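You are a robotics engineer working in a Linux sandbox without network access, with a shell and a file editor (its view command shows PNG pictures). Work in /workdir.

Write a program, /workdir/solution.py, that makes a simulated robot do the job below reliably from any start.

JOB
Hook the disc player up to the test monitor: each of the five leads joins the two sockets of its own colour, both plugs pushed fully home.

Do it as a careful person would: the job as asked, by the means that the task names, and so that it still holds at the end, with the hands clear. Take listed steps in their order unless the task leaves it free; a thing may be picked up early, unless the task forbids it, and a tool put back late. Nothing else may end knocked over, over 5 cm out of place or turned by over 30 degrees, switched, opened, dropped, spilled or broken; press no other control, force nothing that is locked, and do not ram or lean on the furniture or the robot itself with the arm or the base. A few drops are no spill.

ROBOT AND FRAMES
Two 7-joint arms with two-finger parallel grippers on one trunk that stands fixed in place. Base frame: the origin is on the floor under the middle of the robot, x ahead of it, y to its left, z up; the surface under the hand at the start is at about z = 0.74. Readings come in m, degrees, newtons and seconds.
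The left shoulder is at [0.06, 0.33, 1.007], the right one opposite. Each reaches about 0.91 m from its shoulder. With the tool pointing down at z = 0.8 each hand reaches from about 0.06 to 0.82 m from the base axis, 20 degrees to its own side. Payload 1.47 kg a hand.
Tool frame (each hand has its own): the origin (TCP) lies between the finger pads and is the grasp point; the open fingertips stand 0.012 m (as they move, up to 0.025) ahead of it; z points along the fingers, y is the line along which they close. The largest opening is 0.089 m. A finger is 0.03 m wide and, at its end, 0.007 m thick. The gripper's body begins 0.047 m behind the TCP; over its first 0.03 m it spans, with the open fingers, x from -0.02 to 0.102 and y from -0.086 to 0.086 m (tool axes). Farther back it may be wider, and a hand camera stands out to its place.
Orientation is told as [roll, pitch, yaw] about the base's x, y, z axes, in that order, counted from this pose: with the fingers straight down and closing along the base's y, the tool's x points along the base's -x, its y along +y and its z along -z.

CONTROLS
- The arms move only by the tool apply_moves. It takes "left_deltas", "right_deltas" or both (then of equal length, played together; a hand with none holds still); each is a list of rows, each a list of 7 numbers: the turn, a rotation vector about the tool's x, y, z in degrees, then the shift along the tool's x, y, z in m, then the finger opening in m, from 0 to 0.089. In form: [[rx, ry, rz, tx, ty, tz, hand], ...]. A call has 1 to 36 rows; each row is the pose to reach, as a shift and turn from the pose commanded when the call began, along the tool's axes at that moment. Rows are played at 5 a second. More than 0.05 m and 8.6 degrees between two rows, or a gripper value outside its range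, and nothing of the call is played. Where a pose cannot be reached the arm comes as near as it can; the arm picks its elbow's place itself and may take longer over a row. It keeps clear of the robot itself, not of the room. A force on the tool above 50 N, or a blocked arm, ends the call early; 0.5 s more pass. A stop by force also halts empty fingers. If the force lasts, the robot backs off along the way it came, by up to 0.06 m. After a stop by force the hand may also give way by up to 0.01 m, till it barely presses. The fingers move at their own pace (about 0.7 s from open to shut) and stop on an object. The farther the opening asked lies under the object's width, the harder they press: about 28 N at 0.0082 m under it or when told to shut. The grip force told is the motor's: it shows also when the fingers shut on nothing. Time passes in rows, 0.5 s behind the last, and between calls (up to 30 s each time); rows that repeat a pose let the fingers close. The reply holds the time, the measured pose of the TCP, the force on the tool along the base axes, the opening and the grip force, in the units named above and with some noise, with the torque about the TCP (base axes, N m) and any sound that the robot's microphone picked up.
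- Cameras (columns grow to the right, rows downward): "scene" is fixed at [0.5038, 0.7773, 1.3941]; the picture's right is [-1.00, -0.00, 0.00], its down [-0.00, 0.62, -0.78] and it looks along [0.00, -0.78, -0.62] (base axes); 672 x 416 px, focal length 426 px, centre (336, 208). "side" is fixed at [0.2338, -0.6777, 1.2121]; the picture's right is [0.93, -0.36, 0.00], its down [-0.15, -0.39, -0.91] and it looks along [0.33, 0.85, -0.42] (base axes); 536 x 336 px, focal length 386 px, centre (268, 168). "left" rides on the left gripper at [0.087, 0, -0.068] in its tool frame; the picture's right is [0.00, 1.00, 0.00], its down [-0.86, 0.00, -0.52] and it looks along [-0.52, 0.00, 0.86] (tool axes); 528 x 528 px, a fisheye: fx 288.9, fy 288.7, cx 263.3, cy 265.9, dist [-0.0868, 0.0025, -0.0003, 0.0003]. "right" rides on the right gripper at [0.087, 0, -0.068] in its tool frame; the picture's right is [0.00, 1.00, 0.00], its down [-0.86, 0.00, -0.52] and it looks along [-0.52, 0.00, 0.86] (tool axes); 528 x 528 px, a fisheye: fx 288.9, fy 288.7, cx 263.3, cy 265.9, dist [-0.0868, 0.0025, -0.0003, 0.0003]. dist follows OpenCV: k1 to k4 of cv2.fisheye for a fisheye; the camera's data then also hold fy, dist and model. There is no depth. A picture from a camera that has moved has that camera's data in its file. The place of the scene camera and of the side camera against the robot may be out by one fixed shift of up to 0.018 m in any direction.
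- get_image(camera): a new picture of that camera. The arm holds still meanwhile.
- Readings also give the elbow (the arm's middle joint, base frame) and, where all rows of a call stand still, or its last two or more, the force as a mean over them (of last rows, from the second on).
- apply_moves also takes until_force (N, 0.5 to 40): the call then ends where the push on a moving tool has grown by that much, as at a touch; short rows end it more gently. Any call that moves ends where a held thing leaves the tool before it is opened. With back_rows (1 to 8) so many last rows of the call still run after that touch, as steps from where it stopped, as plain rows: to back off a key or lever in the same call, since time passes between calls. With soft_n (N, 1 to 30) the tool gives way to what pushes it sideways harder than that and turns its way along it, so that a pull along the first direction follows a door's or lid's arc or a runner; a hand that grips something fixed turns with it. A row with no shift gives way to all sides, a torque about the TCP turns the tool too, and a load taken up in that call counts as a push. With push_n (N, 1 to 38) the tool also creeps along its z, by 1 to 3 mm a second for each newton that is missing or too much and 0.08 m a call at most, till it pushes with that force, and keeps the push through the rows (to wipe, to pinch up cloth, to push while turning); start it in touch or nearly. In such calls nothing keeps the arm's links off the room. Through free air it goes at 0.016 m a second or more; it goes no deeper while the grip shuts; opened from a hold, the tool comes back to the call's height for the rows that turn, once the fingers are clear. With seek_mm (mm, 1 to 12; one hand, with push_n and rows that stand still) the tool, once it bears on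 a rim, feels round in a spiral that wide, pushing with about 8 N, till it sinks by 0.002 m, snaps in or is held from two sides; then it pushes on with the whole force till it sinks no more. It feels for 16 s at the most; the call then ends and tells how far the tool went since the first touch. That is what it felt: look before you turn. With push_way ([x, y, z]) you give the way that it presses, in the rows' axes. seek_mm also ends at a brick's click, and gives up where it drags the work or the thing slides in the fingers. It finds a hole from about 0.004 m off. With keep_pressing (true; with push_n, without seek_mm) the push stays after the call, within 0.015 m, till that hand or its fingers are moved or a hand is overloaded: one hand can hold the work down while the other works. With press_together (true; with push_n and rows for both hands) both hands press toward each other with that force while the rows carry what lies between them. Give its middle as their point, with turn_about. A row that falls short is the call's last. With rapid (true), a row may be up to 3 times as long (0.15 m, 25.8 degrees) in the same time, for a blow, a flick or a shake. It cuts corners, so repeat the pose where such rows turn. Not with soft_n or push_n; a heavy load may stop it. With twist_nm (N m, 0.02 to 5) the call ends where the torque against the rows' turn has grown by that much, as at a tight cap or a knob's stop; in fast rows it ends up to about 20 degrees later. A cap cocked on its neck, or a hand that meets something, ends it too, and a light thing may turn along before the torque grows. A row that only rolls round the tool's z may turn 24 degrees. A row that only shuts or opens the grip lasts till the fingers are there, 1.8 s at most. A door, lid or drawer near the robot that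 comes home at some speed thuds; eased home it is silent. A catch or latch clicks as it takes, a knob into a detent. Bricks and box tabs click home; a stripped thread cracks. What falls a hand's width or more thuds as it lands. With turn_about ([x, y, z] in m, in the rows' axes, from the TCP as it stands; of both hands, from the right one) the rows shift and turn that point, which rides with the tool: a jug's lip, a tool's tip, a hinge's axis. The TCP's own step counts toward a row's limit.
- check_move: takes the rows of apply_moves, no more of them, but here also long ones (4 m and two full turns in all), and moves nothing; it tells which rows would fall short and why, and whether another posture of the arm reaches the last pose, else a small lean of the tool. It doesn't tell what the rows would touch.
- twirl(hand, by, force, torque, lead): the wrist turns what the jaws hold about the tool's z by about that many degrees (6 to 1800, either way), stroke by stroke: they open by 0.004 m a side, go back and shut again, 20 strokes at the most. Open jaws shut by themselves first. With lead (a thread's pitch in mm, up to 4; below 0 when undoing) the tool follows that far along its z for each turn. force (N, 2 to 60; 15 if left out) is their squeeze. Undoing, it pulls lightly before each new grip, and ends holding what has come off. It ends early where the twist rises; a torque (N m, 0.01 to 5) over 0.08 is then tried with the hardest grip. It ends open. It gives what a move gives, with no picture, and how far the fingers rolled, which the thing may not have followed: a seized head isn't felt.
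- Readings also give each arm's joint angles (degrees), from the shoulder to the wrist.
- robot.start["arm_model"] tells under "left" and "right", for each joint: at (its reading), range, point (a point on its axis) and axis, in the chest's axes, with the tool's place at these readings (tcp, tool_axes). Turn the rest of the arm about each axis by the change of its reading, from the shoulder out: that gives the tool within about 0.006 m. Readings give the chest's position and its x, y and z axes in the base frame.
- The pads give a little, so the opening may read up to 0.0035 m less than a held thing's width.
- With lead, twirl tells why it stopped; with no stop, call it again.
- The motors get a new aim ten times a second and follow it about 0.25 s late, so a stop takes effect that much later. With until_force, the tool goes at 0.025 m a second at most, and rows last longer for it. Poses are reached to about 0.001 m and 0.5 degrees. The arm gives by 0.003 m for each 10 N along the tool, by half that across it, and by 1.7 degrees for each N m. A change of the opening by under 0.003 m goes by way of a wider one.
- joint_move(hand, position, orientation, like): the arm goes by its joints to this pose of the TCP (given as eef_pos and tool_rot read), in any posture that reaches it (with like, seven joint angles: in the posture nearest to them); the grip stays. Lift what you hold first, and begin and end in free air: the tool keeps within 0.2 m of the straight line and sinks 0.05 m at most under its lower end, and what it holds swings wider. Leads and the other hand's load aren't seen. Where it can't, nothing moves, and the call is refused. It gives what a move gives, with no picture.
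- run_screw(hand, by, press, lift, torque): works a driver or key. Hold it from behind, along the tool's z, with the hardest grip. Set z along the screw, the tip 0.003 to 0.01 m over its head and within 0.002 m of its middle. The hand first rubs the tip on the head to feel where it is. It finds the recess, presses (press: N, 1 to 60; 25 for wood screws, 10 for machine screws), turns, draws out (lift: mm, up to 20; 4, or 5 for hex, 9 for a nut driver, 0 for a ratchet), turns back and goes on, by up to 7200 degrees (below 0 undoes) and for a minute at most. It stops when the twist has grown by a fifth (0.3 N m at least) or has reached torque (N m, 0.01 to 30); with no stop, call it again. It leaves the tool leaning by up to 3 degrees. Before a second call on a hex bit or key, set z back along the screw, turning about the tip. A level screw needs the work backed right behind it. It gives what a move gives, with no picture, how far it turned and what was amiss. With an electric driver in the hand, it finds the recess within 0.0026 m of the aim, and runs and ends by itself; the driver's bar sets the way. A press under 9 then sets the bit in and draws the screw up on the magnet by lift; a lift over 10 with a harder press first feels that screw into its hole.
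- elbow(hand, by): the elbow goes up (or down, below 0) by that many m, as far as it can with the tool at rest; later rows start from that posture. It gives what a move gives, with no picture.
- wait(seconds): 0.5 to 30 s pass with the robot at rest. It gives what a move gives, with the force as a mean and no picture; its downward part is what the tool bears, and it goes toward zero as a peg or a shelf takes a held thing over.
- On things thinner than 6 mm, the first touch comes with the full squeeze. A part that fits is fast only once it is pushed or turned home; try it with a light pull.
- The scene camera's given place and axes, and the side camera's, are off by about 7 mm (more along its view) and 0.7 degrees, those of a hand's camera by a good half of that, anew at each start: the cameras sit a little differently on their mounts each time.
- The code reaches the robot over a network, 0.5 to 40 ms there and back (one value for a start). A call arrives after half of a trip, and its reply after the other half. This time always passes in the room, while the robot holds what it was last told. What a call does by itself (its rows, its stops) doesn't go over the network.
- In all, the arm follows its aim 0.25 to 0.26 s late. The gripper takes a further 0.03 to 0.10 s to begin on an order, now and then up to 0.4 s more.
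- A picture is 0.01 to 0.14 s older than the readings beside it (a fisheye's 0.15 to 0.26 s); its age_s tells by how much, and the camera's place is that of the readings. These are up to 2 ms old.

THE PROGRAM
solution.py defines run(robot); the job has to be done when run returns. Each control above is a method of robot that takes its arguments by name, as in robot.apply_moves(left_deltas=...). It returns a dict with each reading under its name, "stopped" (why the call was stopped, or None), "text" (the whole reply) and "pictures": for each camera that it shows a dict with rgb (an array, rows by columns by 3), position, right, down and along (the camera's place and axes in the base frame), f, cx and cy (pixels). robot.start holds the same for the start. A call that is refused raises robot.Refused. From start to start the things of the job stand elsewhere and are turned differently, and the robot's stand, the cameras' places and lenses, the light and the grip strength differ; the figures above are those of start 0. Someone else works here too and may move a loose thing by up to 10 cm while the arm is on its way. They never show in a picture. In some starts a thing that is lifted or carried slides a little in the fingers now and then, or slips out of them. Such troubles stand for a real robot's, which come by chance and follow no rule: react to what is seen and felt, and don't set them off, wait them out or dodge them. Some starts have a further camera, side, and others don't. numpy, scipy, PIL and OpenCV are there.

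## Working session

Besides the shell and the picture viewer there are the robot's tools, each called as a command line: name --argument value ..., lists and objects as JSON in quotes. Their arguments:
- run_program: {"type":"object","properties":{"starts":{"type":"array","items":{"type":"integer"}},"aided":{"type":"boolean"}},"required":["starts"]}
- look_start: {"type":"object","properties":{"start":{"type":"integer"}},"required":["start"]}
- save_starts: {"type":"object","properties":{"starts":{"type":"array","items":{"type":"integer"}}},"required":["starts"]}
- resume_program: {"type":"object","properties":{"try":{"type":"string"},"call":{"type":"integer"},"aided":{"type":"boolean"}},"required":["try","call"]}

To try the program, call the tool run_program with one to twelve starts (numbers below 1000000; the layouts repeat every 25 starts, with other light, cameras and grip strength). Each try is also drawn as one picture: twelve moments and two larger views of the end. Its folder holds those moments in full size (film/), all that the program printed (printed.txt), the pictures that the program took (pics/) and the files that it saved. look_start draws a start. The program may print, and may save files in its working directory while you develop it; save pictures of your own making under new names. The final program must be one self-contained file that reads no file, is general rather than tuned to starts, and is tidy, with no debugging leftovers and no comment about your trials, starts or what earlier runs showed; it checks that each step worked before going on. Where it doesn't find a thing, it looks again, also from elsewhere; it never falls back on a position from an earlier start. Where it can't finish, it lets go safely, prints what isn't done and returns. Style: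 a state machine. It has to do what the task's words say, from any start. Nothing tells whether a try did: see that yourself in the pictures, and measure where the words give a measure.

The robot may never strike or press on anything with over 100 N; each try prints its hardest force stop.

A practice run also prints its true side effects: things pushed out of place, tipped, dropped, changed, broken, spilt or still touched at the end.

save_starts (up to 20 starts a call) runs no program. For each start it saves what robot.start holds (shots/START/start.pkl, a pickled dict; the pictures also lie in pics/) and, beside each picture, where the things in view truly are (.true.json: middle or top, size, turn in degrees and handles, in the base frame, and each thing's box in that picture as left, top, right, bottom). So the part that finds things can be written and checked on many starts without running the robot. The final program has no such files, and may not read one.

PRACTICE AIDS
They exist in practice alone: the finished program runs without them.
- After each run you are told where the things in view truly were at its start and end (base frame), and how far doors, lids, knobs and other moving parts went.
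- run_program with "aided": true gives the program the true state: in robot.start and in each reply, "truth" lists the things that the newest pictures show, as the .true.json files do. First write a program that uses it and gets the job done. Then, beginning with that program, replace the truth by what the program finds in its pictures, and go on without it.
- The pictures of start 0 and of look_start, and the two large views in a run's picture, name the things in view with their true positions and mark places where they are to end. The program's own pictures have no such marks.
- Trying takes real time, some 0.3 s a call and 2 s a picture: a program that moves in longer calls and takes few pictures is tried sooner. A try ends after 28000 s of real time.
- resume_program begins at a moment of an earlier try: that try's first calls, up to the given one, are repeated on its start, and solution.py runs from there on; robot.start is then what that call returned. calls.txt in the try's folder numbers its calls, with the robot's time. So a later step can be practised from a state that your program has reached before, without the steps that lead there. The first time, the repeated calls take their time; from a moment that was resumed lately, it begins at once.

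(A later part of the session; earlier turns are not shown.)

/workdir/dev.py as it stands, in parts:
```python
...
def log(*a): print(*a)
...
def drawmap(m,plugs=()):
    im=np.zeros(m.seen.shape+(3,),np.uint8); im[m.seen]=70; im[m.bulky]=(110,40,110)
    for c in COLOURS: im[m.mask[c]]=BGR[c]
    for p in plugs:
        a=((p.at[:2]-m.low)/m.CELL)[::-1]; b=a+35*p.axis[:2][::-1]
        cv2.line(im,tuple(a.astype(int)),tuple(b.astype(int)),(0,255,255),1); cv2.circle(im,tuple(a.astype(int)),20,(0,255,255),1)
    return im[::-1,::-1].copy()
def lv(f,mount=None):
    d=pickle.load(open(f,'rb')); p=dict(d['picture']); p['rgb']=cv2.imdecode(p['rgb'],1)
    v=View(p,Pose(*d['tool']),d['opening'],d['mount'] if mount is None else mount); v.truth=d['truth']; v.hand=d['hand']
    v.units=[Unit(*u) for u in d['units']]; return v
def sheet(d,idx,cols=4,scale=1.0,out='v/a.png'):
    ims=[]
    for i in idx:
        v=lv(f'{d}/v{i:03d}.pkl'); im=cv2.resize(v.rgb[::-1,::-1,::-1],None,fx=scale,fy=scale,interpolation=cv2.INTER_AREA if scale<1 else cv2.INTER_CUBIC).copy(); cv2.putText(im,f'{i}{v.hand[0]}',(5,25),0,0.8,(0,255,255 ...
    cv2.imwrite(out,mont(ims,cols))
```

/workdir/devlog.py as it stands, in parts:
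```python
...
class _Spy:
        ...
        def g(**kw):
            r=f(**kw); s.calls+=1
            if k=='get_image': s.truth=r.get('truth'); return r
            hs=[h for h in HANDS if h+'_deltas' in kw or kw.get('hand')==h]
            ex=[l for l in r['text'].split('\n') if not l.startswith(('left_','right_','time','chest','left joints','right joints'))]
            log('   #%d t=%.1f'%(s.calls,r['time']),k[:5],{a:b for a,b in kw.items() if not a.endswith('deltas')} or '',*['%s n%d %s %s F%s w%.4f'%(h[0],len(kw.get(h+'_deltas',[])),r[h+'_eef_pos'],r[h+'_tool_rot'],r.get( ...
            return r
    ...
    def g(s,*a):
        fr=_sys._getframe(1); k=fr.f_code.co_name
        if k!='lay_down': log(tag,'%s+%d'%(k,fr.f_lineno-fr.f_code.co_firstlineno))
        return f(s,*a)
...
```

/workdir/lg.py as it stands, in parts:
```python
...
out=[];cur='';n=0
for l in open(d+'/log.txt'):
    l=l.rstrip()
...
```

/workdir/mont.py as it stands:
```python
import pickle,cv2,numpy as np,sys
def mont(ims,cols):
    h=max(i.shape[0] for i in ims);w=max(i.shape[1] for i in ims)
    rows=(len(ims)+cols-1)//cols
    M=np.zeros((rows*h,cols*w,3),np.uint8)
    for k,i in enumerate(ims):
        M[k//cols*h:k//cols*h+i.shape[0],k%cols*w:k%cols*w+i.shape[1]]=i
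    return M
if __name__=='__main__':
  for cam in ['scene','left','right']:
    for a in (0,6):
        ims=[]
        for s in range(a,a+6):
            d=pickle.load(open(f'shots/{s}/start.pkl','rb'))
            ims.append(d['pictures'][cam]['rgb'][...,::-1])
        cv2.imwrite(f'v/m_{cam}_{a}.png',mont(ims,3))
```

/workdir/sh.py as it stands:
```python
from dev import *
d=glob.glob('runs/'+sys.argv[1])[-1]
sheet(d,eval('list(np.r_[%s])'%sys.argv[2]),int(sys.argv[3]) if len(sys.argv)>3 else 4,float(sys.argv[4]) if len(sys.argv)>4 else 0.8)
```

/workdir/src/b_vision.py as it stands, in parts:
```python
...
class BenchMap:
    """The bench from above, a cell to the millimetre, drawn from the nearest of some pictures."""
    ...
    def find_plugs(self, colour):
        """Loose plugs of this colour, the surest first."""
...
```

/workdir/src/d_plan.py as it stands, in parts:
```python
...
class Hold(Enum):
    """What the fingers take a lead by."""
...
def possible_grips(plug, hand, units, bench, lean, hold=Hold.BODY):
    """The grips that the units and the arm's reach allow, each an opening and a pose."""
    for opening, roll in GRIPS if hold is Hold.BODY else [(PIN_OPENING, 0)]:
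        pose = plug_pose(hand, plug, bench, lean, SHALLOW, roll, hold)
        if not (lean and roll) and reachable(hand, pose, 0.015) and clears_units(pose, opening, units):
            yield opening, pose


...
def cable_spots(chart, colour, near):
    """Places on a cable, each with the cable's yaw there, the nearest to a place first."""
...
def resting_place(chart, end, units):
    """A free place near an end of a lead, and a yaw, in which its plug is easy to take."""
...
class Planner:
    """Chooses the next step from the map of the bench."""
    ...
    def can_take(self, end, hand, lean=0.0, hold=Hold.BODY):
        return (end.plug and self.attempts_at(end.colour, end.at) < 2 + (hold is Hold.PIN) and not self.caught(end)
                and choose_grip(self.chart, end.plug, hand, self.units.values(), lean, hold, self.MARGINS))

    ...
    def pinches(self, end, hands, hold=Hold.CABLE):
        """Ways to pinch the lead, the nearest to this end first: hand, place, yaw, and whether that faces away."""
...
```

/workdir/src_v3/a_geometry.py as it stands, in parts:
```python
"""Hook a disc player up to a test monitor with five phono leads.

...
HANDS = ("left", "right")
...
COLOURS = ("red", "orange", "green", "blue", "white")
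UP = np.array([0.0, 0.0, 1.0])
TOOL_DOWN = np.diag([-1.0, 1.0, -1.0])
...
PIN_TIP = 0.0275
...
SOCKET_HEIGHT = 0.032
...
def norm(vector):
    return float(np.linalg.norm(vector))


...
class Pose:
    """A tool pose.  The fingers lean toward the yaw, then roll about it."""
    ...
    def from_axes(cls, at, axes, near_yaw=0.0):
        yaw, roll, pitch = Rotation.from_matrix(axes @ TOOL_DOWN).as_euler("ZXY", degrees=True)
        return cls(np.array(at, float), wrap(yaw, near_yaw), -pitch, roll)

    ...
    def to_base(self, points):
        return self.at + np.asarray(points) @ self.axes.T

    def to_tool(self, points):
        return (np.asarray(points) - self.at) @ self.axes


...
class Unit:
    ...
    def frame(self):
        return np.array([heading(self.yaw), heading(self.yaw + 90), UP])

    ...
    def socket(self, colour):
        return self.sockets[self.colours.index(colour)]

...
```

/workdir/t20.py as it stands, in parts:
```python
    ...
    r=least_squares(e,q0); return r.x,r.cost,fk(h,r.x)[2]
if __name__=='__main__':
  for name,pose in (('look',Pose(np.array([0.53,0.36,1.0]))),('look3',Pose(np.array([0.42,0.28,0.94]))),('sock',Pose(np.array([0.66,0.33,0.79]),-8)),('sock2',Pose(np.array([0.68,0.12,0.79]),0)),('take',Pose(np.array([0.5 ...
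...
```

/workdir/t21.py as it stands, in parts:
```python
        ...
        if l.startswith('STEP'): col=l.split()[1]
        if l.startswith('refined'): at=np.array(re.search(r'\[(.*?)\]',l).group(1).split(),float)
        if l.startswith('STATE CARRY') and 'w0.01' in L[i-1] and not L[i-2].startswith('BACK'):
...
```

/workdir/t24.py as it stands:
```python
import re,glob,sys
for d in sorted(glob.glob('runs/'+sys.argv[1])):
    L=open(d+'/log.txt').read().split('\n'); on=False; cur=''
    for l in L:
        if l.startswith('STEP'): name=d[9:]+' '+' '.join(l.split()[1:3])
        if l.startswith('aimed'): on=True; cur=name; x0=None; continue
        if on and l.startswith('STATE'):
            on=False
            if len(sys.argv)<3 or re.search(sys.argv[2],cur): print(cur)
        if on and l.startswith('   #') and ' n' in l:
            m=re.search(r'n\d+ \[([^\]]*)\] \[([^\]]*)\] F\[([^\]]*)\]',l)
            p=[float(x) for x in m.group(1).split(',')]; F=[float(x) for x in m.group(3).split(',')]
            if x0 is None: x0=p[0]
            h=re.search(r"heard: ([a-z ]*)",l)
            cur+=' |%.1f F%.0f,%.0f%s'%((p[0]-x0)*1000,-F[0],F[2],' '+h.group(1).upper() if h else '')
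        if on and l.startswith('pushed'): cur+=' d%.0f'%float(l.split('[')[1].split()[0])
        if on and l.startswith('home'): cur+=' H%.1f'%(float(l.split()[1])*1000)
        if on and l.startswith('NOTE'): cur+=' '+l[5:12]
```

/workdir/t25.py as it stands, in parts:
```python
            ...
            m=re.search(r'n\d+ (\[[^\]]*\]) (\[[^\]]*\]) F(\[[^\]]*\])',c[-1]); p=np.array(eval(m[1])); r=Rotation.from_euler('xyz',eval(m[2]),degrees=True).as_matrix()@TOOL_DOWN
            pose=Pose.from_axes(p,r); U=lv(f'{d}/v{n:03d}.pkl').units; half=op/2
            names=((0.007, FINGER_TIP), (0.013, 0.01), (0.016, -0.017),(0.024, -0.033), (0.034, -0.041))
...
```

```bash
cd /workdir && python3 t18.py '017_start55:15' '017_start55:56' '017_start55:66' '017_start59:17' '017_start59:20' '017_start59:50' '017_start59:55-60' '017_start59:62' '017_start59:67-72'; python3 t24.py '017*' 'no snap|sought' | cut -c1-420; python3 t11.py 017 | grep -v "tilt \(8[7-9]\|90\) .*\] \(8[7-9]\|9[0-3]\) \[" | grep -v '^runs' | cut -c1-150
```

```text
017_start55:15 1.6 0.5 br bl?H! gr?H gl ol or wr wl rl! rr! => ('blue', 'right', 'BODY', '')
017_start55:56 1.9 0.7 blH! gl! rl! => ('green', 'left', 'BODY', '')
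017_start55:66 1.9 1.3 blH => None
017_start59:17 1.2 0.7 glCH!! bl! br or ol wr?H wl rl rr?H! => ('green', 'left', 'CABLE', '')
017_start59:20 1.2 0.7 glCH!! bl! br ol or wr?H wl rl rr?H! => ('green', 'left', 'CABLE', '')
017_start59:50 1.5 0.9 glH! bl! rl! => ('blue', 'left', 'BODY', '')
017_start59:55-60 4.3 0.4 glH! rl! => ('green', 'left', 'CABLE', '')
017_start59:62 1.6 0.5 glH rl! => ('green', 'left', 'CABLE', '')
017_start59:67-72 4.3 2.7 glH => None
start55 orange right |0.0 F1,0 d1 |4.9 F9,-1 d6 |8.6 F8,0 |11.0 F10,2 |14.4 F13,6 |15.4 F20,7 H10.4 |15.8 F13,5 no snap |15.5 F9,4 no snap |15.4 F8,5 no snap |15.4 F6,4 no snap |14.6 F2,4 no snap |14.4 F1,4 no snap |12.4 F-2,3 no snap |-30.7 F0,-0
start55 white right |0.0 F1,-2 d-0 |6.6 F8,-3 d6 |9.0 F15,0 |10.4 F21,5 |11.8 F25,5 H5.1 |11.9 F21,4 no snap |11.9 F17,2 no snap |11.8 F13,3 no snap |11.8 F7,-0 no snap |11.7 F2,-1 no snap |11.7 F-1,-2 no snap |11.5 F-6,-2 no snap
start56 orange left |0.0 F1,1 d-1 |0.3 F1,-0 d-1 |8.4 F5,0 sought  d7 |9.6 F12,5 |13.6 F8,4 SNAP |14.0 F12,3 H5.6
start56 blue left |0.0 F0,-2 d4 |0.1 F-0,-3 d4 |5.1 F7,0 SNAP sought  d9 |5.2 F7,1 H0.1
start65 orange right |0.0 F1,0 d-3 |0.5 F2,0 d-2 |9.0 F5,1 sought  d6 |9.6 F8,2 |13.9 F10,4 SNAP |14.1 F17,7 H5.1
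start65 white right |0.0 F-0,0 d-2 |0.7 F0,-0 d-1 |11.9 F6,1 SNAP sought  d10 |12.1 F7,4 H0.2
start65 blue left |0.0 F-1,1 d-2 |-0.4 F1,0 d-2 |12.5 F6,1 SNAP sought  d10 |13.0 F9,3 H0.5
start69 orange left |0.0 F0,1 d2 |0.0 F1,0 d2 |6.1 F5,2 sought  d7 |6.8 F6,3 |10.1 F11,4 |15.1 F12,5 H9.0 |15.0 F5,4 no snap |14.7 F-4,1 no snap
start69 white right |0.0 F0,-0 d-1 |1.0 F1,0 d-0 |12.5 F6,1 SNAP sought  d11 |12.6 F7,2 H0.1
start70 green right |0.0 F1,1 d-0 |0.5 F1,2 d0 |12.4 F6,1 SNAP sought  d11 |12.5 F6,2 H0.1
 36 r whi w 0.0129 roll  10 err [ 1.5  0.4 -0.9] tilt 90 | pick err [ 1.1 -1.7  0.1] 90 ('MISS', [0.2, 8.0])
 41 r red w 0.0126 roll  -0 err [ 1.7 -0.8 -0.2] tilt 90 | pick err [ 1.9 -2.3 -0.9] 90 ('MISS', [2.4, 7.7])
 46 r ora w 0.0127 roll   0 err [ 3.  -0.5 -0.7] tilt 92 | pick err [ 0.7 -2.8  0.1] 90 [5.9, 0.1, -0.8]
 18 r blu w 0.0127 roll  10 err [ 2.2 -0.3 -1.3] tilt 92 | pick err [-1.6 -1.3 -0.1] 90 [5.3, -0.5, -0.8]
 33 r ora w 0.0127 roll  10 err [ 2.3 -0.2 -1.9] tilt 120 | pick err [-1.8  0.1 -0.1] 90 ('MISS', [1.3, 5.8])
 37 r ora w 0.0130 roll  10 err [-0.4  0.4 -0.8] tilt 93 | pick err [-1.2  1.  -0.1] 90 ('MISS', [1.5, 8.1])
 42 r whi w 0.0127 roll  15 err [-0.4 -0.  -1.5] tilt 98 | pick err [-0.5 -0.2 -0.1] 90 ('MISS', [-0.3, 6.2])
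 49 l whi w 0.0127 roll   0 err [ 1.7  0.2 -0.5] tilt 92 | pick err [ 0.9  1.4 -0.1] 90 [6.8, 0.2, -1.1]
 54 r red w 0.0128 roll  -0 err [ 3.2 -0.2 -1.6] tilt 91 | pick err [-1.8 -0.8 -1.1] 90 ('MISS', [-1.6, 6.0])
 20 l ora w 0.0127 roll   0 err [ 2.1  0.7 -1.1] tilt 90 | pick err [-0.1  1.8 -1.3] 90 ('MISS', [-1.2, -1.0, 6.7])
 35 r red w 0.0129 roll   0 err [ 3.6  0.2 -1.7] tilt 93 | pick err [-0.1 -3.  -1.3] 90 [4.6, -0.0, -0.9]
 55 l blu w 0.0128 roll   0 err [ 3.2  0.7 -0.7] tilt 92 | pick err [ 1.   2.8 -0.3] 90 ('MISS', [3.8, 3.9, 8.9])
 20 r ora w 0.0129 roll  -0 err [-0.2 -0.3 -1. ] tilt 90 | pick err [0.8 0.4 0.1] 90 ('MISS', [1.2, 9.2])
 18 r blu w 0.0126 roll   0 err [ 2.5 -0.  -1.3] tilt 90 | pick err [ 0.8 -2.2 -0.3] 90 ('MISS', [-2.3, 5.9])
 28 r gre w 0.0128 roll   0 err [ 2.9 -0.2 -1.3] tilt 90 | pick err [-0.3 -4.  -0.3] 90 ('MISS', [-4.5, 4.1])
 38 r whi w 0.0126 roll  -0 err [ 1.9  0.3 -0.7] tilt 90 | pick err [-0.6 -2.  -0.3] 90 ('MISS', [0.6, 9.6])
 30 r ora w 0.0130 roll  10 err [ 2.1  0.4 -1.2] tilt 90 | pick err [-0.3 -2.5 -0.8] 90 ('MISS', [-2.7, -2.3, 6.0])
 35 r whi w 0.0129 roll  10 err [ 2.1 -0.2 -1.6] tilt 90 | pick err [-1.1 -2.1 -1.8] 90 ('MISS', [-1.6, -0.9, 10.2])
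 40 l whi w 0.0125 roll   0 err [ 1.7  0.7 -1. ] tilt 95 | pick err [-0.5  1.2 -0.8] 90 [4.1, 0.1, -2.5]
 45 l blu w 0.0130 roll   0 err [ 1.9 -0.5 -1.9] tilt 90 | pick err [-2.   2.4 -0.8] 90 ('MISS', [-1.6, -2.1, 10.3])
 23 l ora w 0.0130 roll  -0 err [-1.7 -0.1  2.3] tilt 83 | pick err [-1.7 -1.4  3.4] 84 ('MISS', [1.6, 1.6, 7.4])
 32 r whi w 0.0128 roll  10 err [ 1.2 -0.3  0.7] tilt 90 | pick err [ 0.5 -1.2  0.4] 90 ('MISS', [-1.0, -0.0, 10.9])
 47 r gre w 0.0127 roll  10 err [ 1.6 -0.1  0.3] tilt 90 | pick err [ 0.  -1.8  1.4] 90 ('MISS', [-1.9, 7.9])
 57 r red w 0.0127 roll   0 err [2.4 0.1 0.7] tilt 91 | pick err [-0.5 -2.4  1.4] 90 [5.8, -1.2, -0.4]
 35 r ora w 0.0128 roll   0 err [ 0.9 -0.3 -0.6] tilt 90 | pick err [ 0.9 -0.3 -0.1] 90 ('MISS', [1.4, 7.7])
 40 r gre w 0.0129 roll  10 err [ 1.7  0.1 -0.3] tilt 90 | pick err [ 0.6 -0.7 -0.1] 90 ('MISS', [-0.0, 0.3, 11.4])
```

View /workdir/v/a.png

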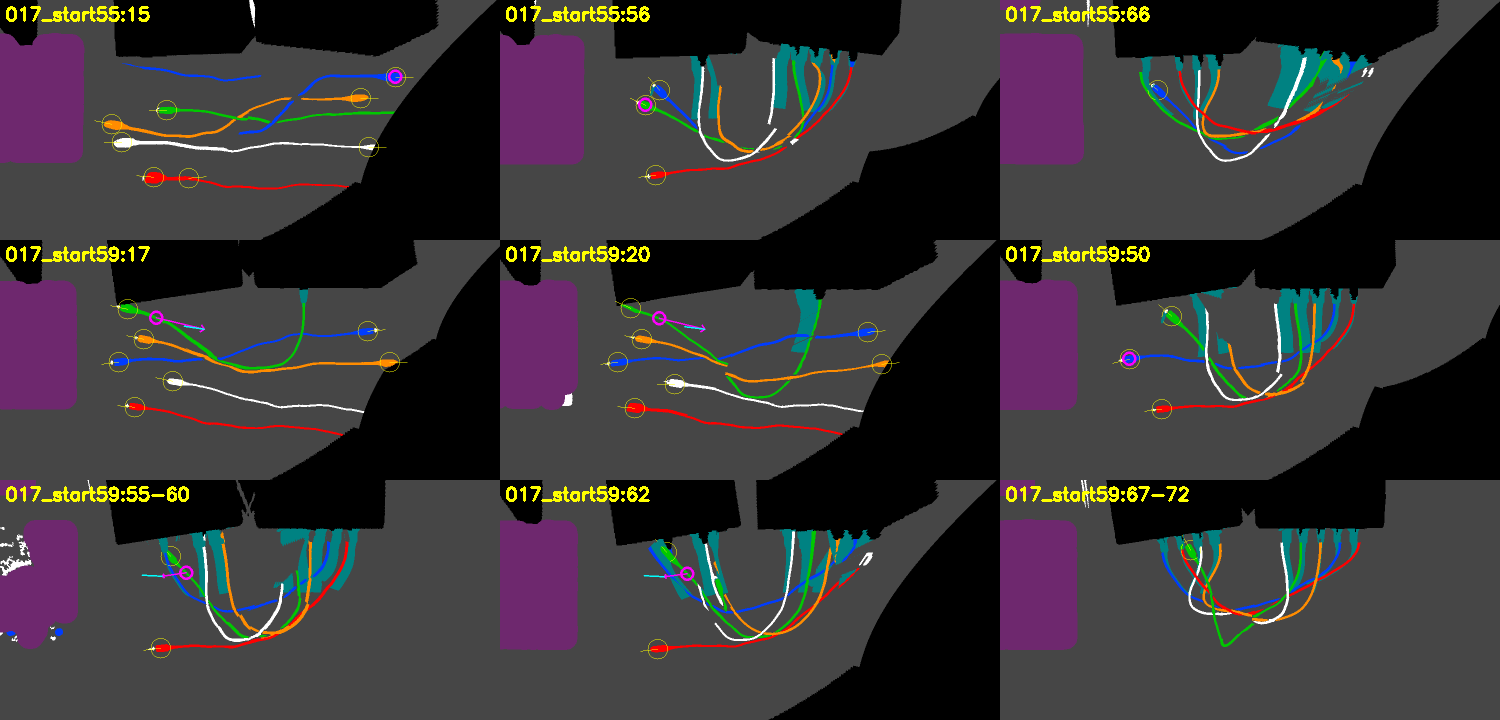

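```bash
cd /workdir && cat > t27.py <<'EOF'
# true pin error at the socket
from dev import *
import re
import dev; dev.log=lambda *a:None
rows=[]
for d in sorted(glob.glob('runs/'+sys.argv[1]+'*')):
    if not d[-1].isdigit(): continue
    L=open(d+'/log.txt').read().split('\n')
    for i,l in enumerate(L):
        if 'VIEW' in l: n=int(l.split()[2])
        if l.startswith('STEP'): col=l.split()[1]
        if l.startswith('aimed'):
            v=lv(f'{d}/v{n:03d}.pkl'); pl=[t for t in v.truth if t['name']==col+' plug']
            if not pl: continue
            t=min(pl,key=lambda t:norm(np.array(t['centre'])-v.tool.at))
            mid=v.tool.to_tool(t['centre'])
            m=re.findall(r'\[(.*?)\]',L[i-1]); g=Pose.from_axes(np.array(eval(m[0])),Rotation.from_euler('xyz',eval(m[1]),degrees=True).as_matrix()@TOOL_DOWN)
            u=v.units[HANDS.index(v.hand)]
            tu=[t for t in v.truth if t['name']==('test monitor' if u.has_screen else 'disc player')]
            if len(rows)==0 and len(sys.argv)>2: print(tu,[t['name'] for t in v.truth])
            pin=g.to_base(mid)+PIN_TIP*(u.inward*np.sin(np.radians(t['tilt']))+UP*np.cos(np.radians(t['tilt'])))
            e=(pin-u.socket(col))@u.frame.T*1000; e[2]=(pin[2]-0.772)*1000
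            res=[]
            for k in L[i+1:]:
                if k.startswith('STATE'): break
                if k.startswith('pushed'): res.append(float(k.split('[')[1].split()[0]))
            rows.append((int(d.split('start')[1]),n,v.hand=='right',*e,t['tilt'],(u.centre[2]-0.772)*1000,len(res),(g.to_base(mid)[2]-u.centre[2])*1000))
R=np.array(rows); np.set_printoptions(precision=2,suppress=True,linewidth=150)
ok=np.abs(R[:,6]-90)<6
print(len(R),'mean x,y,z,tilt,h,tries,zmid',R[ok,3:].mean(0),'sd',R[ok,3:].std(0),'miss',(R[:,8]>1).sum(),'seek',(R[:,8]>2).sum())
for k,nm in ((0,'left'),(1,'right')): print(nm,R[ok&(R[:,2]==k),3:].mean(0))
print('by h',[(lo,int(s.sum()),(R[s,8]>1).mean().round(2),R[s,3].mean().round(1),R[s,5].mean().round(1)) for lo in (-1,0,0.5,1) for s in [ok&(R[:,7]>=lo)&(R[:,7]<{-1:0,0:.5,.5:1,1:9}[lo])] if s.any()])
print('miss z',np.sort(R[ok&(R[:,8]>1),5]).round(1)); print('hit z pct',np.percentile(R[ok&(R[:,8]==1),5],[2,10,50,90,98]))
EOF
python3 t27.py 015 v; python3 t27.py 017
```

```text
[{'name': 'disc player', 'centre': [0.773, 0.256, 0.769], 'size': [0.25, 0.17, 0.059], 'yaw': -93.0, 'tilt': 0, 'foot_top_z': [0.74, 0.799]}] ['red phono lead', 'red plug', 'red plug', 'white phono lead', 'white plug', 'white plug', 'green phono lead', 'green plug', 'green plug', 'orange phono lead', 'orange plug', 'orange plug', 'blue phono lead', 'blue plug', 'blue plug', 'disc player']
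139 mean x,y,z,tilt,h,tries,zmid [-5.3   0.02  0.26 90.16  0.51  1.14 -0.17] sd [1.32 0.86 0.68 0.64 0.57 0.43 0.84] miss 26 seek 17
left [-5.16  0.19  0.21 90.03  0.5   1.11 -0.27]
right [-5.45 -0.16  0.31 90.3   0.52  1.16 -0.07]
by h [(-1, 16, np.float64(0.25), np.float64(-5.4), np.float64(0.1)), (0, 55, np.float64(0.11), np.float64(-5.2), np.float64(0.2)), (0.5, 45, np.float64(0.07), np.float64(-5.4), np.float64(0.2)), (1, 9, np.float64(0.0), np.float64(-5.2), np.float64(0.7))]
miss z [-1.1 -0.6 -0.4 -0.2 -0.1 -0.   0.2  0.4  0.4  0.4  0.7  0.8  1.3]
hit z pct [-0.86 -0.57  0.2   1.19  1.87]
119 mean x,y,z,tilt,h,tries,zmid [-5.08 -0.03 -0.1  90.14  0.74  1.21 -0.77] sd [1.5  0.86 0.78 0.74 0.52 0.53 0.87] miss 20 seek 8
left [-5.05  0.23  0.   90.09  0.75  1.11 -0.71]
right [-5.12 -0.28 -0.19 90.19  0.73  1.31 -0.82]
by h [(-1, 9, np.float64(0.22), np.float64(-5.4), np.float64(0.2)), (0, 10, np.float64(0.0), np.float64(-5.2), np.float64(0.0)), (0.5, 67, np.float64(0.15), np.float64(-5.2), np.float64(-0.1)), (1, 30, np.float64(0.17), np.float64(-4.6), np.float64(-0.3))]
miss z [-2.2 -2.1 -1.5 -1.2 -1.  -0.9 -0.7 -0.6 -0.6 -0.5 -0.5 -0.4 -0.2 -0.   0.   0.1  0.5]
hit z pct [-1.73 -0.69  0.1   0.86  1.41]
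```

```bash
cd /workdir && grep -A22 '^STEP green left' runs/017_start59/log.txt | grep -v '^STATE\|^plugs' | cut -c1-210 | grep -v ' r n' | sed -n '1,14p;20,36p'; python3 sh.py '017_start59' '18,19,50,60,61,66' 3 0.9; grep -n VIEW runs/017_start59/log.txt | sed -n '18,21p;50,52p;60,68p' | cut -c1-40 | tr '\n' ' '
```

```text
STEP green left [0.6474 0.2297 0.7449] 63.9896 0.0 0.0 cableCABLE ('Plug array', [0.625, 0.135], 82, 'score')
   #52 t=84.0 apply  l n12 [0.6481, 0.2306, 0.8347] [-0.1, -0.3, 64.1] F[0.07, -0.12, -0.1] w0.0155 
   #53 VIEW 19 left real 196 [140, -60, -108, 91, -59, 74, -74] 1.14
   #54 t=85.1 apply  l n2 [0.6469, 0.2306, 0.8041] [0.2, 0.1, 66.1] F[-0.6, 1.1, -0.4] w0.0155 
   #55 t=86.4 apply {'until_force': 6} l n4 [0.649, 0.2274, 0.7873] [0.1, 0.1, 66.0] F[0.0, 0.1, -0.4] w0.0155 
   #56 t=87.8 apply {'until_force': 6} l n4 [0.6483, 0.2299, 0.7715] [0.1, 0.1, 66.1] F[0.4, 0.9, 0.3] w0.0155 
   #57 t=89.1 apply  l n4 [0.6476, 0.2301, 0.7666] [0.1, 0.1, 66.1] F[-0.08, 0.19, 0.09] w0.0155 
   #58 t=90.4 apply  l n3 [0.6476, 0.2301, 0.7666] [0.1, 0.1, 66.1] F[-0.02, -0.1, -0.14] w0.0033 
   #59 t=96.0 apply {'until_force': 5} l n7 [0.6244, 0.1354, 0.7956] [0.1, 0.0, 81.3] F[0.0, 0.0, 0.7] w0.0033 
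   #60 t=97.8 apply {'until_force': 4} l n6 [0.6247, 0.1362, 0.768] [0.1, 0.0, 81.4] F[-0.5, 0.0, 0.1] w0.0033 
   #61 t=99.1 apply  l n3 [0.6247, 0.1362, 0.7679] [0.1, 0.0, 81.4] F[-0.11, -0.06, -0.06] w0.0203 
   #62 t=100.4 apply  l n4 [0.6253, 0.1355, 0.8333] [-0.1, 0.1, 81.4] F[0.0, -0.3, -0.8] w0.0203 
   #64 VIEW 20 left real 252 [108, -58, -72, 109, -54, 94, -136] 1.17
   #65 VIEW 21 right real 255 [-57, 58, 106, 105, -55, 95, -125] 1.17
   #265 VIEW 61 left real 1096 [147, -46, -109, 113, -50, 61, -73] 1.2
   #266 t=482.6 apply  l n2 [0.5128, 0.0842, 0.8056] [0.3, -0.2, 49.9] F[0.1, 0.2, -0.1] w0.0164 
   #267 t=483.9 apply {'until_force': 6} l n4 [0.5128, 0.0842, 0.7861] [0.3, -0.2, 50.0] F[-0.6, -1.0, 0.3] w0.0164 
   #268 t=485.2 apply {'until_force': 6} l n4 [0.5128, 0.0846, 0.7726] [0.3, -0.1, 49.9] F[0.5, 0.4, -0.6] w0.0164 
   #269 t=486.8 apply  l n5 [0.5138, 0.0842, 0.7662] [0.3, -0.2, 49.9] F[-0.44, -0.28, 0.25] w0.0164 
   #270 t=488.1 apply  l n3 [0.5138, 0.0842, 0.7662] [0.3, -0.2, 49.9] F[0.02, -0.25, 0.02] w0.0034 
   #271 t=494.2 apply {'until_force': 5} l n10 [0.4255, 0.0445, 0.7955] [-0.4, -0.1, 47.1] F[2.4, -0.6, -0.9] w0.0034 ["stopped in row 9 (left hand): the force on the tool changed by as much as was asked; the c
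   #272 t=496.0 apply {'until_force': 4} l n6 [0.426, 0.0442, 0.7691] [-0.6, -0.1, 47.1] F[4.8, -1.3, 0.1] w0.0034 
   #273 t=498.1 apply  l n3 [0.4266, 0.0439, 0.7691] [-0.7, -0.2, 47.2] F[0.46, -0.01, -0.09] w0.0195 
   #274 t=499.5 apply  l n4 [0.4228, 0.0474, 0.8333] [-0.3, -0.2, 47.2] F[0.6, 0.1, 0.4] w0.0195 
   #276 VIEW 62 left real 1149 [108, -53, -75, 109, -50, 91, -138] 1.19
   #277 VIEW 63 right real 1150 [-58, 56, 105, 106, -53, 93, -126] 1.18
STEP red left [0.467  0.2232 0.7472] 96.0 0 -0.0  None
   #278 t=512.7 apply  l n16 [0.4669, 0.225, 0.8321] [-0.1, 0.0, 95.5] F[0.14, 0.23, -0.53] w0.0250 
81:   #49 VIEW 17 left real 182 [109, -5 83:   #51 VIEW 18 right real 185 [-56, 5 88:   #53 VIEW 19 left real 196 [140, -6 101:   #64 VIEW 20 left real 252 [108, - 355:   #225 VIEW 49 right real 927 [-20, 360:   #227 VIEW 50 left real 932 [108,  362:   #229 VIEW 51 right real 935 [-57, 412:   #261 VIEW 59 left real 1073 [100, 413:   #262 VIEW 60 right real 1075 [-58 419:   #265 VIEW 61 left real 1096 [147, 432:   #276 VIEW 62 left real 1149 [108, 433:   #277 VIEW 63 right real 1150 [-58 438:   #279 VIEW 64 left real 1167 [111, 452:   #289 VIEW 65 left real 1225 [146, 470:   #301 VIEW 66 left real 1295 [152, 475:   #303 VIEW 67 left real 1300 [105, 
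```

View /workdir/v/a.png

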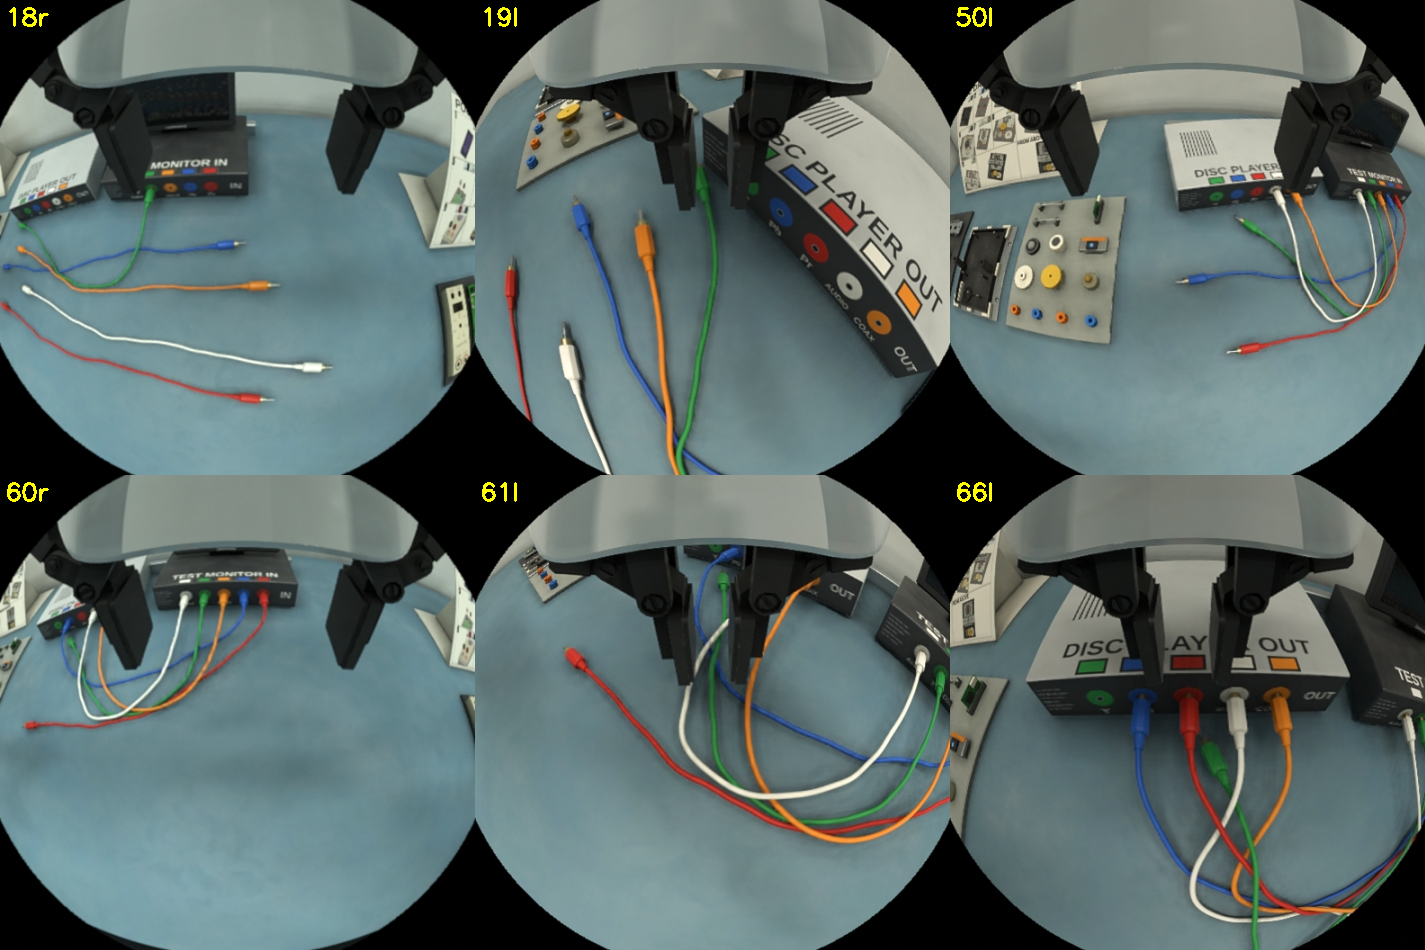

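```bash
cd /workdir && cat > t28.py <<'EOF'
# why is an end hindered: t28.py run:view colour
from dev import *
import dev
dev.log=lambda *a:None
def load(a):
    r,n=a.split(':'); n=n.split('-'); d=glob.glob('runs/'+r)[-1]
    vs=[lv(f'{d}/v{i:03d}.pkl') for i in range(int(n[0])-1,int(n[-1])+1)]; U=dict(zip(HANDS,vs[-1].units)); mid=np.mean([u.centre for u in U.values()],0)
    m=BenchMap(vs,U.values(),mid[2]-SOCKET_HEIGHT,mid-[0.45,0.56,0],mid+[0.14,0.56,0])
    P={c:m.find_plugs(c)[:sum(c not in u.plugged for u in U.values())] for c in COLOURS if any(c not in u.plugged for u in U.values())}
    return m,U,P
if __name__=='__main__':
  ims=[]
  for a in sys.argv[1:]:
    a,col=a.split('/'); m,U,P=load(a); pl=Planner(m,U,P,[])
    for e in pl.ends:
        if e.colour!=col or not e.plug or e.hand!='left': continue
        u=U[e.hand]; print(a,e.plug.at.round(3),e.plug.yaw,'local',((e.at-u.centre)@u.frame.T*1000).round(0))
        for h in HANDS: print('  ',h,[(o,p.roll) for o,p in possible_grips(e.plug,h,U.values(),m.bench,0)],[o for o,p in possible_grips(e.plug,h,U.values(),m.bench,0,Hold.PIN)],bool(pl.can_take(e,h)),bool(pl.can_take(e,h,hold=Hold.PIN)))
        r=resting_place(m,e,U.values()); print('  rest',r and (r.at.round(3),r.yaw),'pinches',[(h[0],round(norm(at-e.at),3)) for h,at,y,t in pl.pinches(e,HANDS)][:8],'spots',[round(norm(at-e.at),3) for at,y in cable_spots(m,col,e.at)][:10])
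        im=drawmap(m,[p for c in P for p in P[c]]); im[m.overhead[::-1,::-1]&~np.any(list(m.mask.values()),0)[::-1,::-1]]=(130,130,0)
        c=(np.array(m.seen.shape)-1-(e.at[:2]-m.low)/m.CELL).astype(int); im=cv2.resize(im[max(c[0]-80,0):c[0]+170,c[1]-100:c[1]+150],(450,450),interpolation=cv2.INTER_NEAREST); cv2.putText(im,a,(5,20),0,0.6,(0,255,255),2); ims.append(im)
  cv2.imwrite('v/a.png',mont(ims,3))
EOF
python3 t28.py 017_start59:21/green 017_start59:31/green 017_start59:51/green 017_start55:16/blue 017_start55:57/blue 017_start55:67/blue
```

```text
017_start59:21 [0.654 0.204 0.747] 54.0 local [-40.  21. -26.]
   left [(0.025, np.float64(0.0)), (0.021, np.float64(0.0)), (0.018, np.float64(0.0)), (0.018, np.float64(-14.0))] [] True False
   right [] [] False False
  rest (array([0.624, 0.178, 0.747]), 83.25087083441503) pinches [('l', 0.054), ('l', 0.059), ('l', 0.065), ('l', 0.072), ('l', 0.078), ('l', 0.085), ('l', 0.091), ('r', 0.091)] spots [0.054, 0.059, 0.065, 0.072, 0.078, 0.085, 0.091, 0.097, 0.103, 0.11]
017_start59:31 [0.655 0.203 0.747] 48.0 local [-40.  21. -26.]
   left [(0.025, np.float64(0.0)), (0.021, np.float64(0.0)), (0.018, np.float64(0.0)), (0.018, np.float64(-14.0))] [] True False
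   right [] [] False False
  rest (array([0.625, 0.207, 0.747]), 84.05272963905034) pinches [('l', 0.053), ('l', 0.057), ('l', 0.064), ('l', 0.07), ('l', 0.076), ('l', 0.082), ('l', 0.087)] spots [0.053, 0.057, 0.064, 0.07, 0.076, 0.082, 0.087, 0.094, 0.1, 0.106]
017_start59:51 [0.653 0.203 0.747] 48.0 local [-42.  21. -26.]
   left [(0.025, np.float64(0.0)), (0.021, np.float64(0.0)), (0.018, np.float64(0.0)), (0.018, np.float64(-14.0))] [] False False
   right [] [] False False
  rest (array([0.605, 0.217, 0.747]), 88.23460548712399) pinches [('l', 0.174), ('r', 0.174), ('l', 0.181), ('r', 0.181), ('l', 0.187), ('r', 0.187)] spots [0.053, 0.06, 0.065, 0.071, 0.077, 0.082, 0.125, 0.13, 0.136, 0.142]
017_start55:16 [0.587 0.315 0.747] 60.0 local [-99.  16. -26.]
   left [(0.025, np.float64(0.0)), (0.021, np.float64(0.0)), (0.018, np.float64(0.0)), (0.018, np.float64(-14.0))] [0.009] False True
   right [] [] False False
  rest (array([0.623, 0.291, 0.747]), 81.42403457425957) pinches [('l', 0.142), ('r', 0.142), ('l', 0.149), ('r', 0.149), ('l', 0.156), ('r', 0.156), ('l', 0.163), ('r', 0.163)] spots [0.046, 0.05, 0.055, 0.06, 0.065, 0.072, 0.078, 0.084, 0.088, 0.105]
017_start55:57 [0.615 0.341 0.747] 42.0 local [-71.  41. -26.]
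   left [(0.025, np.float64(0.0)), (0.021, np.float64(0.0)), (0.018, np.float64(0.0)), (0.018, np.float64(-14.0))] [0.009] False False
   right [] [] False False
  rest (array([0.525, 0.361, 0.747]), 98.85798602357727) pinches [] spots [0.05, 0.057, 0.064, 0.07, 0.076, 0.083, 0.09, 0.094, 0.299, 0.301]
017_start55:67 [0.613 0.338 0.747] 42.0 local [-73.  39. -26.]
   left [(0.025, np.float64(0.0)), (0.021, np.float64(0.0)), (0.018, np.float64(0.0)), (0.018, np.float64(-14.0))] [0.009] False False
   right [] [] False False
  rest (array([0.525, 0.36 , 0.747]), 98.88963137895405) pinches [('l', 0.249), ('r', 0.249), ('l', 0.255), ('r', 0.255), ('l', 0.261), ('r', 0.261), ('l', 0.267), ('r', 0.267)] spots [0.048, 0.055, 0.062, 0.068, 0.074, 0.08, 0.085, 0.141, 0.146, 0.153]
```

View /workdir/v/a.png

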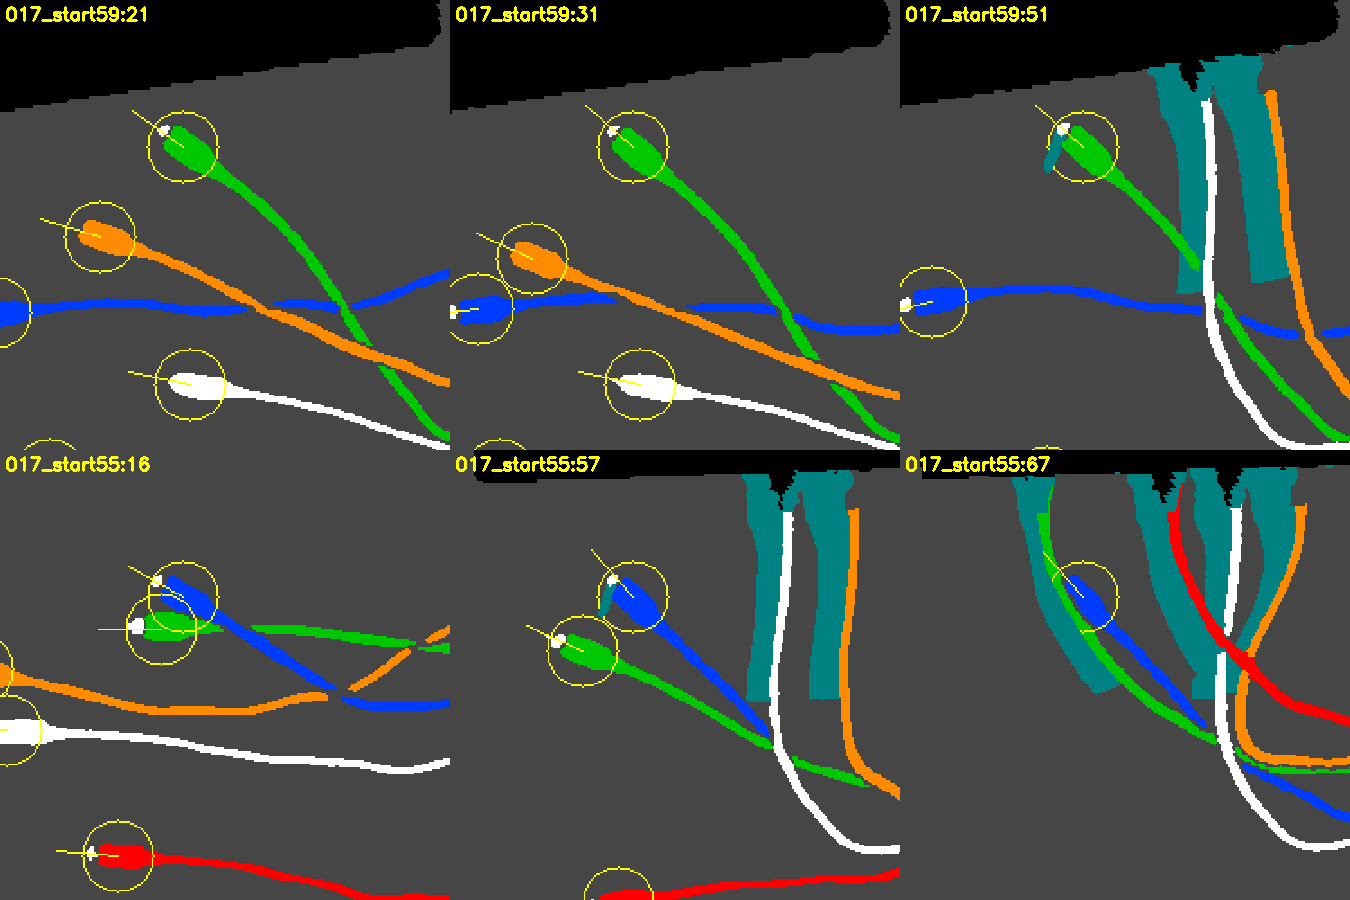

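```bash
cd /workdir && awk '/^STATE RESEAT/{p=1} /^STATE PLAN/{p=0} p' runs/017_start69/log.txt | grep -v 'VIEW\|empty' | sed -E 's/t=[0-9.]* apply //; s/\[-?[0-9.]+, -?[0-9.]+, -?[0-9.]+\] F/F/' | cut -c1-130 | sed -n '5,16p;20,34p'; echo; awk '/^STATE RESEAT/{p=1} /^STATE PLAN/{p=0} p' runs/017_start55/log.txt | grep -v 'VIEW\|empty' | sed -E 's/t=[0-9.]* apply //; s/\[-?[0-9.]+, -?[0-9.]+, -?[0-9.]+\] F/F/' | cut -c1-130 | sed -n '5,16p'; grep -B8 -m1 '^STATE RESEAT' runs/017_start55/log.txt | grep seated;  awk '/^STATE TIP/{p=1} /^STATE PLAN/{p=0} p' runs/017_start53/log.txt | grep -v 'VIEW\|empty' | sed -E 's/t=[0-9.]* apply //' | cut -c1-130 | tail -14
```

```text
   #98  l n3 [0.6665, 0.2048, 0.7923] F[0.01, -0.03, 0.01] w0.0126 
   #99  l n5 [0.6676, 0.2046, 0.7923] F[-7.9, 2.5, 5.2] w0.0126 
   #100  l n5 [0.6706, 0.2041, 0.7908] F[-10.2, 0.9, 5.2] w0.0126 
   #101  l n5 [0.6742, 0.2035, 0.79] F[-12.3, -0.2, 4.8] w0.0126 
   #102  l n5 [0.6778, 0.2027, 0.7894] F[-12.7, 0.0, 5.1] w0.0126 
home 0.0112 [-12.7   0.    5.1]
STATE RELEASE
   #103  l n1 [0.6776, 0.2029, 0.7892] F[-0.8, -3.8, 1.9] w0.0126 
   #104  l n3 [0.6776, 0.2028, 0.7893] F[0.27, -0.1, 0.08] w0.0228 
   #105  l n6 [0.681, 0.206, 0.8536] F[-0.32, -0.1, 0.47] w0.0228 
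seated orange [ 3.51  0.31 -0.03] 0.97
STATE RESEAT
   #111  l n3 [0.6786, 0.2012, 0.7919] F[-0.88, 1.34, 0.02] w0.0127 
   #112  l n5 [0.68, 0.2013, 0.7921] F[-8.2, 2.0, 2.8] w0.0127 
   #113  l n5 [0.6833, 0.2007, 0.792] F[-8.8, 4.8, 4.8] w0.0127 ['heard: snap']
   #114  l n3 [0.6858, 0.1997, 0.7917] F[-8.6, 1.4, 4.0] w0.0127 
home 0.0071 [-8.6  1.4  4. ]
STATE RELEASE
   #115  l n1 [0.6857, 0.1997, 0.7916] F[-4.1, -0.4, 3.5] w0.0127 
   #116  l n3 [0.6856, 0.1996, 0.7916] F[0.19, 0.17, -0.04] w0.0229 
   #117  l n6 [0.6878, 0.2012, 0.8549] F[-0.29, 0.28, 0.28] w0.0229 
seated orange [0.36 0.09 0.15] 0.97

   #221  r n3 [0.6821, 0.0816, 0.7937] F[-0.79, -0.7, 0.08] w0.0129 
   #222  r n5 [0.6823, 0.0818, 0.7939] F[-8.8, -5.0, 1.2] w0.0129 
   #223  r n5 [0.6866, 0.0815, 0.7932] F[-10.2, -5.8, 4.3] w0.0129 ['heard: snap']
   #224  r n3 [0.6867, 0.0815, 0.7931] F[-15.0, -6.5, 5.1] w0.0129 
home 0.0046 [-15.   -6.5   5.1]
STATE RELEASE
   #225  r n1 [0.6866, 0.0815, 0.793] F[-8.5, -4.3, 4.5] w0.0129 
   #226  r n3 [0.6866, 0.0814, 0.793] F[-0.18, -0.01, -0.19] w0.0228 
   #227  r n6 [0.6729, 0.0655, 0.8524] F[-0.16, -0.02, -0.11] w0.0228 
seated white [-0.58  0.38  0.15] 0.96
seated white [3.33 0.62 0.19] 0.95
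   #67 {'until_force': 6} l n7 [0.6702, 0.2944, 0.7923] [-0.3, -0.1, -2.3] F[-0.3, -0.6, 0.9] w0.0228 
   #68  l n3 [0.67, 0.2936, 0.7921] [0.1, 0.2, -2.3] F[-0.29, -0.62, 0.04] w0.0128 
   #69  l n20 [0.6796, 0.2935, 0.8261] [0.2, 0.5, -2.5] F[2.75, -1.31, -10.05] w0.0128 
NOTE lifted [  2.75  -1.31 -10.05]
   #72 {'until_force': 3} r n18 [0.3954, -0.3263, 0.7943] [-0.2, -0.2, -114.2] F[-0.5, 0.1, -0.3] w0.0128 
   #73  l n12 [0.6726, 0.295, 0.8045] [0.1, -0.1, -2.2] F[-5.2, 1.4, -6.0] w0.0128 
   #74  l n13 [0.6702, 0.2953, 0.7944] [0.1, -0.7, -2.1] F[-6.4, 2.4, -1.3] w0.0128 
   #75  l n3 [0.67, 0.2949, 0.7953] [0.3, -0.9, -2.2] F[-0.26, -0.05, -1.84] w0.0230 
   #76  l n4 [0.6716, 0.293, 0.8565] [-0.2, 0.0, -2.2] F[-0.2, 1.0, -0.1] w0.0230 
STATE LAY_DOWN
   #77 {'until_force': 5} r n2 [0.3953, -0.3249, 0.7968] [0.1, 0.2, -114.2] F[-0.2, -0.3, -0.2] w0.0128 
   #78 {'until_force': 4} r n6 [0.3947, -0.325, 0.7691] [0.1, 0.2, -114.1] F[-0.5, -0.9, 0.7] w0.0128 ["stopped in row 6 (right ha
   #79  r n3 [0.3948, -0.325, 0.7691] [0.1, 0.2, -114.1] F[-0.05, 0.08, 0.16] w0.0197 
   #80  r n4 [0.3934, -0.3269, 0.8344] [0.1, 0.3, -114.1] F[-0.5, -0.2, -0.1] w0.0197 
```

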